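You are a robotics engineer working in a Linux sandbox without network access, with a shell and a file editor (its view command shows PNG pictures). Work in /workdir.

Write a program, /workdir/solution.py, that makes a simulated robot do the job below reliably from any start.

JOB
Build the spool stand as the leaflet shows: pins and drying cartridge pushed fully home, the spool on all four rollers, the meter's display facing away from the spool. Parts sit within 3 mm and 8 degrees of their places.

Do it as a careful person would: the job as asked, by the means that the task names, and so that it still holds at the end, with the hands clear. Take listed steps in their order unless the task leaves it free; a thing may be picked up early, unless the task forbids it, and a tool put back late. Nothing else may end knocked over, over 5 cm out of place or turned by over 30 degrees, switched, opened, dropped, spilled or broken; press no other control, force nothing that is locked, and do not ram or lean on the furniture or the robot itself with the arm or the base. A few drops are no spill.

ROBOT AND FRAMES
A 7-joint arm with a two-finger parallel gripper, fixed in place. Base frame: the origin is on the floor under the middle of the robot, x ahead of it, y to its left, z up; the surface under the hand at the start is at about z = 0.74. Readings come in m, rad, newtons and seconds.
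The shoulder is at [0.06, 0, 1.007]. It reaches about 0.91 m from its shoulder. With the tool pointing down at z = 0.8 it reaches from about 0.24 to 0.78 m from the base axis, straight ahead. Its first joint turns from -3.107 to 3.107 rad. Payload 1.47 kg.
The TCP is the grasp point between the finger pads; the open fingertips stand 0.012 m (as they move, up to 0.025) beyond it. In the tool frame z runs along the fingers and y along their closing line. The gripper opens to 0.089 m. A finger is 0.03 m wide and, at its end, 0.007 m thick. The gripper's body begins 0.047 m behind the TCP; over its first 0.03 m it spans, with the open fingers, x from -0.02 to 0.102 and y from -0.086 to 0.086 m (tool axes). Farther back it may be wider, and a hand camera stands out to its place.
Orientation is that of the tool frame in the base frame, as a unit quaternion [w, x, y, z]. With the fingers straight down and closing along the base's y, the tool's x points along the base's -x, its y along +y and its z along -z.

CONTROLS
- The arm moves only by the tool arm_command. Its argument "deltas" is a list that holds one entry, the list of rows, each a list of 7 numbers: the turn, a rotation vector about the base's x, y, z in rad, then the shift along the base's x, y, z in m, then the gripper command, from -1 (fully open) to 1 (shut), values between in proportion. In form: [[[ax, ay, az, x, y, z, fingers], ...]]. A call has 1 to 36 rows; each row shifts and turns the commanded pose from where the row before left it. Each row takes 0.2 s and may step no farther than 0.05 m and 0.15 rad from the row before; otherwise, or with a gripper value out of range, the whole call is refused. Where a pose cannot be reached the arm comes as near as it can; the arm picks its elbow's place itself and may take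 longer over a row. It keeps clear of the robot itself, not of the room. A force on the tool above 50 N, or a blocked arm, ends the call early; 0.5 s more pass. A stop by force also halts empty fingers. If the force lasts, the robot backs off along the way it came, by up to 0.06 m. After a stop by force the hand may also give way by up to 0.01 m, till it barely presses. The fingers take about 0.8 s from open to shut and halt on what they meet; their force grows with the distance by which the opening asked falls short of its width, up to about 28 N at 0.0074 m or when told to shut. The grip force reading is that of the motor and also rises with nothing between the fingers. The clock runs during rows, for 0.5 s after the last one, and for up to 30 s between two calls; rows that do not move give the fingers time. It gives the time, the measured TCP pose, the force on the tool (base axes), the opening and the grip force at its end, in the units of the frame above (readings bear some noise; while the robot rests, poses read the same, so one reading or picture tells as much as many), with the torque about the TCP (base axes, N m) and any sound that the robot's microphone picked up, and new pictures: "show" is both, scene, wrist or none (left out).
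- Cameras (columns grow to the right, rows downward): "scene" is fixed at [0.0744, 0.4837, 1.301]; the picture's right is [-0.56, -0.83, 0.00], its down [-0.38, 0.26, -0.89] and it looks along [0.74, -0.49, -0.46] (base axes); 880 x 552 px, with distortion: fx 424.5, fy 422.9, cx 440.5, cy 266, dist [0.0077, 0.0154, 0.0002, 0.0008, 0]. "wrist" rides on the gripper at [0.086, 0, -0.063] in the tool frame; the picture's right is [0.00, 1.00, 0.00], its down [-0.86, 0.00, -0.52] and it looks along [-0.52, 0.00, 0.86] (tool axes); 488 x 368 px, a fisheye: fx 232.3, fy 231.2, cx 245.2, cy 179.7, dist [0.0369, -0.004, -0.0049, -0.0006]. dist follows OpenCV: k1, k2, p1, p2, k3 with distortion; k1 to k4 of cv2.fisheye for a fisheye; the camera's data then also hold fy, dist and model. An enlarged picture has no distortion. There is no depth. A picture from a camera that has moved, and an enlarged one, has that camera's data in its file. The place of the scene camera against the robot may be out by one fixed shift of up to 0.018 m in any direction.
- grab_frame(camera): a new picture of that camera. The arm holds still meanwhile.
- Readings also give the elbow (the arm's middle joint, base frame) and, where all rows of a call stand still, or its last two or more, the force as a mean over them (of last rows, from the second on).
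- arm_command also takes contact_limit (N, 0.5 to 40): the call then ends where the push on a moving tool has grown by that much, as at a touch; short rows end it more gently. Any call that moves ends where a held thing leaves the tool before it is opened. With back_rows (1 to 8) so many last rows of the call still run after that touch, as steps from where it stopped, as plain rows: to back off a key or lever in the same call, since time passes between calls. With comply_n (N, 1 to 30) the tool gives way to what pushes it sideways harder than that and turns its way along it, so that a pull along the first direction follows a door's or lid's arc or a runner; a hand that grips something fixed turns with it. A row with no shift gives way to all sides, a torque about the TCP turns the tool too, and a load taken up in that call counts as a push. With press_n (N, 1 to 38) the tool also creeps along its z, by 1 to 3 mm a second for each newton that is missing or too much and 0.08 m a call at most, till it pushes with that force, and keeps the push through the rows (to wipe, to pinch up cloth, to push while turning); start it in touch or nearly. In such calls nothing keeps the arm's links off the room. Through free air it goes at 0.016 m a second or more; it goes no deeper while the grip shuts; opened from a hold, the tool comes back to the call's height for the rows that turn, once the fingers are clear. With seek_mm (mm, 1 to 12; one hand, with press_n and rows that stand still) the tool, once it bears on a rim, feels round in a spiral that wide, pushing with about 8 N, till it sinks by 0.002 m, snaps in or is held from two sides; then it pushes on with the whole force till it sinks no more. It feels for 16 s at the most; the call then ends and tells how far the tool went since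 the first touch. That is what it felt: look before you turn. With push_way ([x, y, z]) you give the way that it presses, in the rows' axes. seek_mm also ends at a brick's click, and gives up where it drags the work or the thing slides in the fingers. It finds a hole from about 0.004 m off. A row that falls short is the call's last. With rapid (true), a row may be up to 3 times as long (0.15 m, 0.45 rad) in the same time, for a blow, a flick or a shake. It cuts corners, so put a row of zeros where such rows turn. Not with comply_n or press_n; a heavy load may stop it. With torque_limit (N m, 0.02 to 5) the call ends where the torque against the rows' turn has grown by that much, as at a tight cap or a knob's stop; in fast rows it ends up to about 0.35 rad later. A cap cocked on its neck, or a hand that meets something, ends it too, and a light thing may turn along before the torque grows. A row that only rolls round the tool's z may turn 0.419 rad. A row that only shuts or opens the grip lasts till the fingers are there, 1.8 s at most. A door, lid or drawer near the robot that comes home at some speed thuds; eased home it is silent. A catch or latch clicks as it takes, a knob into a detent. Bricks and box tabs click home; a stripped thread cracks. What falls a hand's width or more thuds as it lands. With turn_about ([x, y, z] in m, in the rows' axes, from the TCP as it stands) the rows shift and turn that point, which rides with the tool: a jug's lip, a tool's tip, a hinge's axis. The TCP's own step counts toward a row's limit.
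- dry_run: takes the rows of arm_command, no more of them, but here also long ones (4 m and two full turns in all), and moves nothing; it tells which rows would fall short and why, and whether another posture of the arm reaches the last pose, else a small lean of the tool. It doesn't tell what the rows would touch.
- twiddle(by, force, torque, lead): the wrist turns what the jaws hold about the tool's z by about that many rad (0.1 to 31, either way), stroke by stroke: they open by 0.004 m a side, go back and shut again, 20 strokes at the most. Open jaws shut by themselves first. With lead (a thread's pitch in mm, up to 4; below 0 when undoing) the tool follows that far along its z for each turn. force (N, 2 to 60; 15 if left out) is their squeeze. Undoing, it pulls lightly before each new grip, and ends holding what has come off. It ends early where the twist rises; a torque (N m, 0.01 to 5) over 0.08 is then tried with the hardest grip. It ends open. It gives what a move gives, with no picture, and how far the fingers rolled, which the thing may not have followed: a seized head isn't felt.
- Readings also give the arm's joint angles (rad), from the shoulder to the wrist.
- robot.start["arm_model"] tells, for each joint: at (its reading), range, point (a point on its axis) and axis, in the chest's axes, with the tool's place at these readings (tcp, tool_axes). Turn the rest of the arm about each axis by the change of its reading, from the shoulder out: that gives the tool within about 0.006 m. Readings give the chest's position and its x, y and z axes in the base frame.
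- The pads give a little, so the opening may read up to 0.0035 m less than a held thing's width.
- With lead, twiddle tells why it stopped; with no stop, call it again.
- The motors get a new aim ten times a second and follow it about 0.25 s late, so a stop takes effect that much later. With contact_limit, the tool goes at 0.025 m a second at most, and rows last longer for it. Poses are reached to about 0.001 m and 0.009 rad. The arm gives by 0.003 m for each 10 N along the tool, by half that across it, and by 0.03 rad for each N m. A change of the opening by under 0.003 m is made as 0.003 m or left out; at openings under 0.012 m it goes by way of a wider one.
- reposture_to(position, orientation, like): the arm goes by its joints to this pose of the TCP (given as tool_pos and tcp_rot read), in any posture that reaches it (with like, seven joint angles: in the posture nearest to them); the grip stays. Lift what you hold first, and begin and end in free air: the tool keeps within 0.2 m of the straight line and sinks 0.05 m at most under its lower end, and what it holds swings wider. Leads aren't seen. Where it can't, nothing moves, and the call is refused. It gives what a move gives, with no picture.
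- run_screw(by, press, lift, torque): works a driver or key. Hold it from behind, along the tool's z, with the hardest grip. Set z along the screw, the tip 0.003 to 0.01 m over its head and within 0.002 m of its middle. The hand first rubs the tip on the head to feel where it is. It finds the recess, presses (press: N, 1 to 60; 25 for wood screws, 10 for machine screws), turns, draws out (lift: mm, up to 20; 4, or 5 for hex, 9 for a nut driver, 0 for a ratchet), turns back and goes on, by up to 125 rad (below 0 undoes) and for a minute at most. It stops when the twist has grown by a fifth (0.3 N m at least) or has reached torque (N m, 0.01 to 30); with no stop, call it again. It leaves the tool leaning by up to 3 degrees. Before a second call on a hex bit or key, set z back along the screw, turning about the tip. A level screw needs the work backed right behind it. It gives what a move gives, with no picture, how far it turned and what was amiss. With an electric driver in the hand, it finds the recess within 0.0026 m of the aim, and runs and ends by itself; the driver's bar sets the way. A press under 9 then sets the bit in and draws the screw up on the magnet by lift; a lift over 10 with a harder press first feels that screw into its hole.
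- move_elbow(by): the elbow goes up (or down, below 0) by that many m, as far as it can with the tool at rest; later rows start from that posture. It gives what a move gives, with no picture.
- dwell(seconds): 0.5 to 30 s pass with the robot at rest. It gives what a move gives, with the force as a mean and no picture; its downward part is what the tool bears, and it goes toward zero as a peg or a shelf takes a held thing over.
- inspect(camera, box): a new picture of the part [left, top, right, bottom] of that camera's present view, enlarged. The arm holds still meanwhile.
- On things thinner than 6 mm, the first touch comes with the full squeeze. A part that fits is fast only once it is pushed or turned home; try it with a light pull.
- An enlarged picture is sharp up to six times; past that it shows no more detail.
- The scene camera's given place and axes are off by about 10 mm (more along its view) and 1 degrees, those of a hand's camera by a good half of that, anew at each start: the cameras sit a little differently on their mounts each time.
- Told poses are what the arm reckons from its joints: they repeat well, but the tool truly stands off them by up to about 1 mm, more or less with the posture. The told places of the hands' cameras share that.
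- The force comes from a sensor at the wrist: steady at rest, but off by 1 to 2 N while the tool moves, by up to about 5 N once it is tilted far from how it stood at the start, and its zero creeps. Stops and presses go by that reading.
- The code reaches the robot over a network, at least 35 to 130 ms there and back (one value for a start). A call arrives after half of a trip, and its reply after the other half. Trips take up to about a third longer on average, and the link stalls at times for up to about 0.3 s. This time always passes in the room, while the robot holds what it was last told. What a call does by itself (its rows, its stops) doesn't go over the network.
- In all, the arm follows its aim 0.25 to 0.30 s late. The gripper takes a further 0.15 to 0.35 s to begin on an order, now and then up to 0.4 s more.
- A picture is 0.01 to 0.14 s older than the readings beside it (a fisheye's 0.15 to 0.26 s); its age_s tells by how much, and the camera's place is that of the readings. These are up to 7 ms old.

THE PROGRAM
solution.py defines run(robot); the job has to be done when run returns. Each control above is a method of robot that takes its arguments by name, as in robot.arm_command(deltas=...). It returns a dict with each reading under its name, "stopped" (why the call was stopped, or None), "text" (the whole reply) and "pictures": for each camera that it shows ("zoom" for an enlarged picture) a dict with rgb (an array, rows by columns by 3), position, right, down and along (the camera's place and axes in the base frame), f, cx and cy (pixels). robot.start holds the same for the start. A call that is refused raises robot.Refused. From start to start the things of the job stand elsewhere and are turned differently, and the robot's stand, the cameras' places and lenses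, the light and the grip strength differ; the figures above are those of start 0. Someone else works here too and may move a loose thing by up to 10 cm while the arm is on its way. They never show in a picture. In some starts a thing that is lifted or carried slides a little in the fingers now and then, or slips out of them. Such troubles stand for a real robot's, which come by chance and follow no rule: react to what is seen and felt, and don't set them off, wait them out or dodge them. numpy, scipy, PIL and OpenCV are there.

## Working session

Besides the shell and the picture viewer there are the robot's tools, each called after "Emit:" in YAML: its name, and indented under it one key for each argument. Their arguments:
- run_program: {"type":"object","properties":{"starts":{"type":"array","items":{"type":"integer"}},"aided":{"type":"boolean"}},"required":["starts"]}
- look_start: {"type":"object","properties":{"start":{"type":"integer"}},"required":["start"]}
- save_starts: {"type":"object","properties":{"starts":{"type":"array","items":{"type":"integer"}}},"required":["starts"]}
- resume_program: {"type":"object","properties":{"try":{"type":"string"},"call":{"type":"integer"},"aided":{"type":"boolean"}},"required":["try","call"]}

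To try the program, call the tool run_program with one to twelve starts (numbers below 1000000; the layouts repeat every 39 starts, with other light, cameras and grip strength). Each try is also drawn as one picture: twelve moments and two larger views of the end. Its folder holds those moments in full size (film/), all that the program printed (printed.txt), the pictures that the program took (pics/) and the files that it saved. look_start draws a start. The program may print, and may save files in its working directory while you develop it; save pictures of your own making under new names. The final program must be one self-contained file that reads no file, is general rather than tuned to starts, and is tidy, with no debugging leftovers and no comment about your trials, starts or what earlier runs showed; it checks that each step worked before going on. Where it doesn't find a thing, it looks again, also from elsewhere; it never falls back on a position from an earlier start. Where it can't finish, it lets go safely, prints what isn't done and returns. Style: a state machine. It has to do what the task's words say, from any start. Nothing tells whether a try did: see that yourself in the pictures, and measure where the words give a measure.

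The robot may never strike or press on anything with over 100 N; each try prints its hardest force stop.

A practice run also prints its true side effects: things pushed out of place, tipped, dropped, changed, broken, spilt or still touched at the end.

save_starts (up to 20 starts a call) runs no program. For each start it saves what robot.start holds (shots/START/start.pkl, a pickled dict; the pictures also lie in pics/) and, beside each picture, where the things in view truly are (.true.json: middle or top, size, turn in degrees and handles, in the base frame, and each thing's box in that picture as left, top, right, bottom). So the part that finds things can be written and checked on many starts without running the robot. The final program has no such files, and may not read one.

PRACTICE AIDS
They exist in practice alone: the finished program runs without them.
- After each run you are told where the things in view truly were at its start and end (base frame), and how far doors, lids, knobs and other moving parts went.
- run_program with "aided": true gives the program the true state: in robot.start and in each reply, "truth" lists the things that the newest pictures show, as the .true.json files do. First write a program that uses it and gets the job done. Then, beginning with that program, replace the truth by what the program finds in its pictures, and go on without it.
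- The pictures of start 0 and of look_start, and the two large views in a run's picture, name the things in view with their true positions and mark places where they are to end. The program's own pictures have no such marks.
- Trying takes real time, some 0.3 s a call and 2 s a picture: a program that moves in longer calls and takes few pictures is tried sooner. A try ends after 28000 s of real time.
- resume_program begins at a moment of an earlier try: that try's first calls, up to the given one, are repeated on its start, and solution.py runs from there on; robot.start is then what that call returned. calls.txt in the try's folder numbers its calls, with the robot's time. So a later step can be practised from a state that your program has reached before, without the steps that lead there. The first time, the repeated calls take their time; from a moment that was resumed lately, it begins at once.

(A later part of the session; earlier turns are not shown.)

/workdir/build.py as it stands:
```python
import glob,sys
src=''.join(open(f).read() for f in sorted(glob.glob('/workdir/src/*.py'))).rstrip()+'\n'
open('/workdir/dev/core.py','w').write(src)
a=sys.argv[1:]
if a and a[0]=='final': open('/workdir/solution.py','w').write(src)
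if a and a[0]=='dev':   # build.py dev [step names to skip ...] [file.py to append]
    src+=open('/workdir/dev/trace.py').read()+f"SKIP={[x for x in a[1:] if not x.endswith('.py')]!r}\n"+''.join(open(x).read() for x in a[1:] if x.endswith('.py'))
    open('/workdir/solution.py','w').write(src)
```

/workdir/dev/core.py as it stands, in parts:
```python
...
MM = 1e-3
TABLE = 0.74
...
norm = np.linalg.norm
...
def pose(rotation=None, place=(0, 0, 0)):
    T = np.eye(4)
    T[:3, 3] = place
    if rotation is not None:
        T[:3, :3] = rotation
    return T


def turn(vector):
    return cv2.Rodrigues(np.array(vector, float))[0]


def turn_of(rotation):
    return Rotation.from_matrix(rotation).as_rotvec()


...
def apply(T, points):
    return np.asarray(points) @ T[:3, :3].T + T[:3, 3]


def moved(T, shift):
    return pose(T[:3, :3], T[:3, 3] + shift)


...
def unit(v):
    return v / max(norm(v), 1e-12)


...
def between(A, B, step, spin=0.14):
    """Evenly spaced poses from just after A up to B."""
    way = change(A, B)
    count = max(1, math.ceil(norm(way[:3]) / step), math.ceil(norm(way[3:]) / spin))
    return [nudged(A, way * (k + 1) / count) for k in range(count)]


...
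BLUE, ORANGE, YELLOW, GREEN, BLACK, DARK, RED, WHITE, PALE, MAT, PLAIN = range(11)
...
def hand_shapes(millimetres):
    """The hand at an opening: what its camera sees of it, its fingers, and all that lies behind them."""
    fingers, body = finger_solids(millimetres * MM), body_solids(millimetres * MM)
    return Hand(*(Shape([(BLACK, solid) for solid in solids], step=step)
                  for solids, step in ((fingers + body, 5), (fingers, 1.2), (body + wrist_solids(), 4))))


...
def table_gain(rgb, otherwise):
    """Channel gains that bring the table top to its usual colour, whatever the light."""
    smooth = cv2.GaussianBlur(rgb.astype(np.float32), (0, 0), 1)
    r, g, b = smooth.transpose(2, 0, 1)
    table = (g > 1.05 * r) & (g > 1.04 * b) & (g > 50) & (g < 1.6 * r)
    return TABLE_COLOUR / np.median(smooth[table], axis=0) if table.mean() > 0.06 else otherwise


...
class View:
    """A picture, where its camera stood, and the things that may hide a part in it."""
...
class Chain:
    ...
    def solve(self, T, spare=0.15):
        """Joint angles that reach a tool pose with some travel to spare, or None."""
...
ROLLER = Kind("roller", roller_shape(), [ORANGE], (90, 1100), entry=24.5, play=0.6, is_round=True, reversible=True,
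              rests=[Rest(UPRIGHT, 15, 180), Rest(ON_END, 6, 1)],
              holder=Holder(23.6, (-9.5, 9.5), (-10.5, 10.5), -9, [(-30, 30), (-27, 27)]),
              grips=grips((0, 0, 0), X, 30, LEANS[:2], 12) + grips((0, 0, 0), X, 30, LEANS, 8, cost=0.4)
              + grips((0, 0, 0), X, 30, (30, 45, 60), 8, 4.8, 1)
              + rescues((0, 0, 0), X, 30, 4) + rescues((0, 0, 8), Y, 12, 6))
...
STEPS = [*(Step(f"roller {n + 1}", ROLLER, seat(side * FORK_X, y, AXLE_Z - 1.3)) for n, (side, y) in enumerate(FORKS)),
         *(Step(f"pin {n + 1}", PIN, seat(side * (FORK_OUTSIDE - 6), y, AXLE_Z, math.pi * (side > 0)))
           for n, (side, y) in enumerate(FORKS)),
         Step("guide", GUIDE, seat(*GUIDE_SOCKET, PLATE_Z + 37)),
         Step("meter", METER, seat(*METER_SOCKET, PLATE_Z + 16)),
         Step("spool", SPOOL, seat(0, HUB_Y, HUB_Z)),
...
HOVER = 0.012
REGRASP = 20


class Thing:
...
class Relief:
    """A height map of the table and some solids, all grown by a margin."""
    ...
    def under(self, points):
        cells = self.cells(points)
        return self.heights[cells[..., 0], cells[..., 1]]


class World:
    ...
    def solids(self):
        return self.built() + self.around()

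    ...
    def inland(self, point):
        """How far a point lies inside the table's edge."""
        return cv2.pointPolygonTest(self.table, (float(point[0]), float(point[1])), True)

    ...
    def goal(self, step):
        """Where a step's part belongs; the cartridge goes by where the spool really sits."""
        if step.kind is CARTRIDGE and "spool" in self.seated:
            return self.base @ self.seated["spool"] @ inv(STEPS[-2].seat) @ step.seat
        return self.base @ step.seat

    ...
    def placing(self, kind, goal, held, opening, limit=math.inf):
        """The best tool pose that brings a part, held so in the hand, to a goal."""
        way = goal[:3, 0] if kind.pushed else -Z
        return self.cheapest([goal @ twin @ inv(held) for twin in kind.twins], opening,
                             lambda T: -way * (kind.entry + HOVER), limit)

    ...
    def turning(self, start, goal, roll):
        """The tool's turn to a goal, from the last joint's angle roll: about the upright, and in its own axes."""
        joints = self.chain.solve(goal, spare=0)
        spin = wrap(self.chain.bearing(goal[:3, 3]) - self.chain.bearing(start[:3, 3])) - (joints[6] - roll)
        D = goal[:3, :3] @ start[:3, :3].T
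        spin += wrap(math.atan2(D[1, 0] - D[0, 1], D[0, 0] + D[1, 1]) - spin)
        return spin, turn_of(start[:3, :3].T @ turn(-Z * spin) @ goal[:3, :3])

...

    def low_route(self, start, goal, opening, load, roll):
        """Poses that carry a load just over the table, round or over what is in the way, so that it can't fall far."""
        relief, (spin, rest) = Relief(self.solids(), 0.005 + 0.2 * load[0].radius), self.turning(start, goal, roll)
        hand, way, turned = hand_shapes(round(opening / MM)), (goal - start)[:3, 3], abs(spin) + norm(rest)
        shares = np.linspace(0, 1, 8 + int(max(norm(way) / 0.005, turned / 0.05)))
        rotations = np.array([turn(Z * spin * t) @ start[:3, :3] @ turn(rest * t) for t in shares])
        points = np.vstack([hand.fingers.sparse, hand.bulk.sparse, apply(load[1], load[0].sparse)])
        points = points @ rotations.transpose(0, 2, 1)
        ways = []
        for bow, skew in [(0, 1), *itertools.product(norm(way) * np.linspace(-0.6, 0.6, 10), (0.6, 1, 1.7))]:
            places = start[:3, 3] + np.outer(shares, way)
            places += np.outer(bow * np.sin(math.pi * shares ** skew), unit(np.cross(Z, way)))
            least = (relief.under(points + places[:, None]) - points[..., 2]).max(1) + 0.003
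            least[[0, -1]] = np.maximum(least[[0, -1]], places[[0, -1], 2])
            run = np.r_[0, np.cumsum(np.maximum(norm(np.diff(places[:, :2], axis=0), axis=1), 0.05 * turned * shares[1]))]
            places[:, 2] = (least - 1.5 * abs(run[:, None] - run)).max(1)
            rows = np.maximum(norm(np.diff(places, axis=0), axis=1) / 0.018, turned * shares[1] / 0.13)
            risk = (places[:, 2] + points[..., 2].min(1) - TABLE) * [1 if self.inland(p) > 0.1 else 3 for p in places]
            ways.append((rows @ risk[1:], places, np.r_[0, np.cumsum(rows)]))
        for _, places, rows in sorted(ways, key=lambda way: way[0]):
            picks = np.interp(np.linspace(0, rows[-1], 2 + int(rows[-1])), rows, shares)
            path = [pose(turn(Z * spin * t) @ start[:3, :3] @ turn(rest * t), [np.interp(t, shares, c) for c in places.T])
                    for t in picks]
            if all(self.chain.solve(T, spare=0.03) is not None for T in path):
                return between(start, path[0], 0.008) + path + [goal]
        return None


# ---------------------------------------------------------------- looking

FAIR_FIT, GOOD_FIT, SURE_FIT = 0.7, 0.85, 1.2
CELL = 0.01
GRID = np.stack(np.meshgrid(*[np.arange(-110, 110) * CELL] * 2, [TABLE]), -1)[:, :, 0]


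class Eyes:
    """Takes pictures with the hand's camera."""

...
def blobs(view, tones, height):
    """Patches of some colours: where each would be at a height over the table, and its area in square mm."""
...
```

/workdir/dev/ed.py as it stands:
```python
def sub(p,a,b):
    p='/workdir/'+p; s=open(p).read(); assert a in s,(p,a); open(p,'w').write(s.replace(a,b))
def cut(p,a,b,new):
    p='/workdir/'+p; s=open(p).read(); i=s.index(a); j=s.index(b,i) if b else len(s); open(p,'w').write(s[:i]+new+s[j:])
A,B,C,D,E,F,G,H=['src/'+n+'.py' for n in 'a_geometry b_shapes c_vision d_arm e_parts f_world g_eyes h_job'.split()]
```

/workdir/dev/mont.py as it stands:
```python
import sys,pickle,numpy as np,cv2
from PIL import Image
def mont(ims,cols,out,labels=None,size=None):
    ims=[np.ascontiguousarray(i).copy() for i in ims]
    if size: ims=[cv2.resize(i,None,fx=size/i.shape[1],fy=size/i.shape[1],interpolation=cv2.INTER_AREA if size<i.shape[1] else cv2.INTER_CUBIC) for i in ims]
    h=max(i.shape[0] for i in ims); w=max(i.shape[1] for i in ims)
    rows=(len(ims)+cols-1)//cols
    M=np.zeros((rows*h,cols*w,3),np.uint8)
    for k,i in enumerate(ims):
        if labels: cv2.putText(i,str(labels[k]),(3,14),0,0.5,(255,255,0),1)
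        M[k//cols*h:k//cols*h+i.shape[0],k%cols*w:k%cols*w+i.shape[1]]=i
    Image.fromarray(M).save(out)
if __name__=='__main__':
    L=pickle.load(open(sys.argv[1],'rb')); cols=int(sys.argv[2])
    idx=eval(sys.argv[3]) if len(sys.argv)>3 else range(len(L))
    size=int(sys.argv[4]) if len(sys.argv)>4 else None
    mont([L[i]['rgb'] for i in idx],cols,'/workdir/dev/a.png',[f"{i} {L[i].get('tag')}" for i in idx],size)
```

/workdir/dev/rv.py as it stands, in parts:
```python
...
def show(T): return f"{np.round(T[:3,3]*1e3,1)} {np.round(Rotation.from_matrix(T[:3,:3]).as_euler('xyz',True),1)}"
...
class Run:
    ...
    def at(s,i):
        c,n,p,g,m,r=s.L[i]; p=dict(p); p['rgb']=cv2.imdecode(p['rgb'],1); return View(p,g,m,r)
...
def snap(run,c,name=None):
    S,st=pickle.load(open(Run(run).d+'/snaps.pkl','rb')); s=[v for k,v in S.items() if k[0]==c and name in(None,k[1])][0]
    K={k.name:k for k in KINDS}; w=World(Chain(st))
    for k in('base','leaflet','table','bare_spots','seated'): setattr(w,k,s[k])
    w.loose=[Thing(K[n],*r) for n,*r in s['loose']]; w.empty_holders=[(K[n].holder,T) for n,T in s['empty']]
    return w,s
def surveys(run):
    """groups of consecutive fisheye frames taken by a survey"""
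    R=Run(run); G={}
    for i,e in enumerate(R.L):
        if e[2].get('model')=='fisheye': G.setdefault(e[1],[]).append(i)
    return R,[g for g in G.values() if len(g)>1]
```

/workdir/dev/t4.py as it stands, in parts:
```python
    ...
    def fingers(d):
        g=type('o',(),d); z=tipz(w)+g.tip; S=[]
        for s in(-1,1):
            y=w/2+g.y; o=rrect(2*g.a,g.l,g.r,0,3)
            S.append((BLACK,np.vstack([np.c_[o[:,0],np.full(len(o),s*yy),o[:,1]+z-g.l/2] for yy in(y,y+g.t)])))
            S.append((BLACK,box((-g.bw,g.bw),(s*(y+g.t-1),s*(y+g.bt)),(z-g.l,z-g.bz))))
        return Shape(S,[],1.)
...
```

```bash
cd /workdir/dev; sed -n 133,146p ../runs/031_start8/calls.txt; cat > t39.py <<'E'
from rv import *
I=pickle.load(open('../runs/031_start8/ims.pkl','rb')); st=pickle.load(open('../shots/8/start.pkl','rb')); p=dict(st['pictures']['scene'])
for k in range(67,71):
    p['rgb']=cv2.imdecode(I[k][1],1); v=View(p,table_gain(p['rgb'],np.ones(3,np.float32)))
    print(k,[(np.round(q*1e3),round(a)) for q,a in blobs(v,[ORANGE],15) if a>100])
R,G=surveys('031_start8')
for g in G[1:3]:
  for i in g: v=R.at(i); print(R.L[i][0],[(np.round(q*1e3),round(a)) for q,a in blobs(v,[ORANGE],15) if a>100 and q[1]>.55 and q[0]<.55])
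w,s=snap('031_start8',133,'carry'); held=s['held']; step=STEPS[3]
home=w.placing(ROLLER,w.goal(step),held,0.042)[0]; goal=moved(home,Z*(ROLLER.entry+HOVER))
for T in w.low_route(s['aim'],goal,0.0295,(ROLLER.shape,held),s['joints'][6]): print(show(T@held))
E
python3 t39.py
```

```text
133 287.6 s inspect
134 291.4 s arm_command
135 291.4 s grab_frame
136 291.5 s grab_frame
137 291.6 s grab_frame
138 291.6 s grab_frame
139 292.9 s arm_command
140 293.9 s arm_command
141 297.9 s arm_command
142 298.0 s grab_frame
143 300.4 s arm_command
144 300.4 s grab_frame
145 302.9 s arm_command
146 303.2 s grab_frame
67 [(array([388., 610., 755.]), 312), (array([355., 702., 755.]), 141)]
68 [(array([388., 623., 755.]), 328), (array([357., 702., 755.]), 154)]
69 [(array([389., 634., 755.]), 341), (array([359., 702., 755.]), 149)]
70 [(array([390., 647., 755.]), 348), (array([357., 702., 755.]), 162)]
142 [(array([411., 970., 755.]), 347)]
144 [(array([409., 960., 755.]), 260)]
146 [(array([316., 650., 755.]), 122)]
148 [(array([413., 971., 755.]), 474), (array([486., 764., 755.]), 154)]
150 [(array([410., 965., 755.]), 304)]
152 [(array([408., 957., 755.]), 261)]
154 []
[247.6 424.1 783.7] [ -0.    0.  140.2]
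[247.6 424.1 783.7] [ -0.    0.  140.2]
[256.6 425.4 780.5] [ -0.    0.  132.9]
[265.6 428.  780.5] [ -0.    0.  125.5]
[274.5 431.7 779.2] [ -0.    0.  118.2]
[283.5 436.2 778.5] [ -0.    0.  110.9]
[292.4 441.5 780.1] [ -0.    0.  103.5]
[301.3 447.4 778.6] [-0.   0.  96.2]
[310.3 453.9 778.5] [-0.   0.  88.9]
[319.2 460.8 778.5] [-0.  -0.  81.5]
[327.4 467.3 789.1] [-0.  -0.  74.8]
[335.6 473.7 802. ] [-0. -0. 68.]
[343.5 479.7 787.2] [-0.  -0.  61.6]
[351.5 485.4 772.5] [-0. -0. 55.]
[360.2 490.9 766.2] [-0.  -0.  47.8]
[369.3 495.4 769.6] [-0.  -0.  40.5]
[378.3 498.5 775. ] [-0.  -0.  33.2]
[387.4 499.8 777.3] [-0.  -0.  25.8]
[396.5 499.  791. ] [-0.  -0.  18.5]
[405.7 495.9 805.4] [-0.1 -0.  11.2]
[414.8 490.3 816.8] [-0.1 -0.1  4. ]
[424.1 482.2 820.7] [-0.1 -0.1 -3.4]
[433.4 471.5 820.9] [ -0.1  -0.1 -10.7]
[442.8 458.7 820.7] [ -0.1  -0.1 -18. ]
[451.9 444.6 818. ] [ -0.1  -0.1 -25.1]
[461.  429.5 818.3] [ -0.1  -0.1 -32.1]
[461.  429.5 818.3] [ -0.1  -0.1 -32.1]
```

```bash
cd /workdir
cat > dev/e1.py <<'E'
from ed import *
cut(F,'    def low_route(',None,'''    def low_route(self, start, goal, opening, load, roll):
        """Poses that carry a load just over the table, round or over what is in the way, so that it can't fall far.

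        A roller is tilted on the way where the arm allows it: if it fell, it would topple rather than roll off.
        """
        relief, (spin, rest) = Relief(self.solids(), 0.005 + 0.2 * load[0].radius), self.turning(start, goal, roll)
        hand, way = hand_shapes(round(opening / MM)), (goal - start)[:3, 3]
        shares = np.linspace(0, 1, 24 + int(max(norm(way) / 0.005, (abs(spin) + norm(rest)) / 0.05)))
        body, ways = np.vstack([hand.fingers.sparse, hand.bulk.sparse, apply(load[1], load[0].sparse)]), []

        def rotation(t, tilt):
            return turn(Z * spin * t) @ start[:3, :3] @ turn(rest * t) @ turn(Y * tilt * min(1, 8 * t, 8 - 8 * t))

        for tilt in (0, TILT, -TILT) if load[0] is ROLLER.shape else (0,):
            rotations = np.array([rotation(t, tilt) for t in shares])
            turned = np.array([norm(turn_of(b @ a.T)) for a, b in zip(rotations, rotations[1:])])
            points = body @ rotations.transpose(0, 2, 1)
            for bow, skew in [(0, 1), *itertools.product(norm(way) * np.linspace(-0.6, 0.6, 10), (0.6, 1, 1.7))]:
                places = start[:3, 3] + np.outer(shares, way)
                places += np.outer(bow * np.sin(math.pi * shares ** skew), unit(np.cross(Z, way)))
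                least = (relief.under(points + places[:, None]) - points[..., 2]).max(1) + 0.003
                least[[0, -1]] = np.maximum(least[[0, -1]], places[[0, -1], 2])
                run = np.r_[0, np.cumsum(np.maximum(norm(np.diff(places[:, :2], axis=0), axis=1), 0.05 * turned))]
                places[:, 2] = (least - 1.5 * abs(run[:, None] - run)).max(1)
                rows = np.maximum(norm(np.diff(places, axis=0), axis=1) / 0.018, turned / 0.13)
                falls = places[:, 2] + points[..., 2].min(1) - TABLE
                risk = falls * [1 if self.inland(p) > 0.1 else 3 for p in places] * (0.4 if tilt else 1)
                ways.append((rows @ risk[1:], tilt, places, np.r_[0, np.cumsum(rows)]))
        for _, tilt, places, rows in sorted(ways, key=lambda way: way[0]):
            picks = np.interp(np.linspace(0, rows[-1], 2 + int(rows[-1])), rows, shares)
            path = [pose(rotation(t, tilt), [np.interp(t, shares, c) for c in places.T]) for t in picks]
            if all(self.chain.solve(T, spare=0.2 if tilt else 0.03) is not None for T in path[1:-1]):
                return between(start, path[0], 0.008) + path + [goal]
        return None


''')
sub(F,'REGRASP = 20\n','REGRASP = 20\nTILT = 0.6\n')
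E
PYTHONPATH=dev python3 dev/e1.py; python3 build.py dev; cat dev/plan_all.py
```

```text
from lay import *
import time
def plan(k):
    w=world(k); out=[]; t0=time.time(); rng=np.random.default_rng(k+SEED)
    if (d:=DRAWS[k]) is not None: w.base=moved(w.base,d)
    w.base=nudged(w.base,np.r_[rng.normal(0,.004,2),0,0,0,rng.normal(0,.04)])
    here=viewpoint(unit(w.base[:3,3]*[1,1,0])*.47+Z*TABLE,heading(w.base[:3,3]),.54,.46)
    def go(a,b,o,load,low):
        roll=w.chain.solve(a,0)[6]; trip=(a,b,o,load)
        if low and w.low_route(*trip,roll): return ''
        if p:=w.route(*trip,roll):
            bad=sum(w.chain.solve(T,0) is None for x,y in zip([a]+p,p) for T in between(x,y,.04))
            return ('r' if low else '')+('ik%d'%bad if bad else '')
        return 'd' if w.detour(*trip) else 'X'
    for step in STEPS:
        goal=w.goal(step); kind=step.kind; things=[t for t in w.loose if t.kind is kind]
        if not things: out.append('?'); w.seated[step.name]=step.seat; continue
        g,T,c,th=min([(*w.grasping(t,goal),t) for t in things],key=lambda p:p[2]+apart(p[3].T,goal)[0])
        s='%.1f'%c if c>1.5 else '.'
        if g is not None:
            s+=go(here,backed(T,STAND_OFF),g.opening,None,False).upper()
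            w.loose.remove(th); w.empty_holders+=th.holder(); held=inv(g.T); home=w.placing(kind,goal,held,g.opening)[0]
            if home is not None:
                way=goal[:3,0] if kind.pushed else -Z
                s+=go(T,moved(home,-way*(kind.entry+HOVER)),g.width,(kind.shape,held),True); here=backed(home,STAND_OFF)
                if kind.pushed:
                    o=kind.squeezes[0].width+.009; Q,c=w.cheapest([goal@q.T for q in kind.squeezes],o); w.seated[step.name]=step.seat
                    s+='!sq' if Q is None else go(here,backed(Q,STAND_OFF),o,None,False).replace('d','sqd')
        out.append(s); w.seated[step.name]=step.seat
    if any(o!='.' for o in out[:10]) or any(c.isalpha() for o in out for c in o): print(k,' '.join(out),'%.0fs'%(time.time()-t0),flush=True)
SEED=int(sys.argv[2]) if len(sys.argv)>2 else 0
if __name__=='__main__':
    from multiprocessing import Pool
    Pool(2).map(plan,eval(sys.argv[1]) if len(sys.argv)>1 else range(39),1)
```

```bash
cd /workdir; wc -l src/*.py solution.py; ls dev | tr '\n' ' '
```

```text
   112 src/a_geometry.py
   207 src/b_shapes.py
   308 src/c_vision.py
   146 src/d_arm.py
   119 src/e_parts.py
   346 src/f_world.py
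   178 src/g_eyes.py
   510 src/h_job.py
  2002 solution.py
  3928 total
__pycache__ a.png b.png b1.png colstat.py core.py draws.pkl e1.py ed.py ex.py fitdims.py geo.py ims.py lay.py lib.py mc.out mc.py mont.py parts.py pins.py plan_all.py resume.py rv.py s1.pkl s2.pkl s3.pkl s4.pkl sheet.py sheet0.png sheet1.png sheet2.png sheet3.png sol_023.py st.sh t1.py t10.py t11.py t12.py t13.py t14.py t15.py t16.py t17.py t18.py t19.py t2.py t20.py t3.py t30.py t31.py t32.py t33.py t34.py t35.py t36.py t37.py t38.py t39.py t4.py t5.py t6.py t7.py t8.py t9.py top.py tr.sh trace.py viz.py x_drop.py 
```

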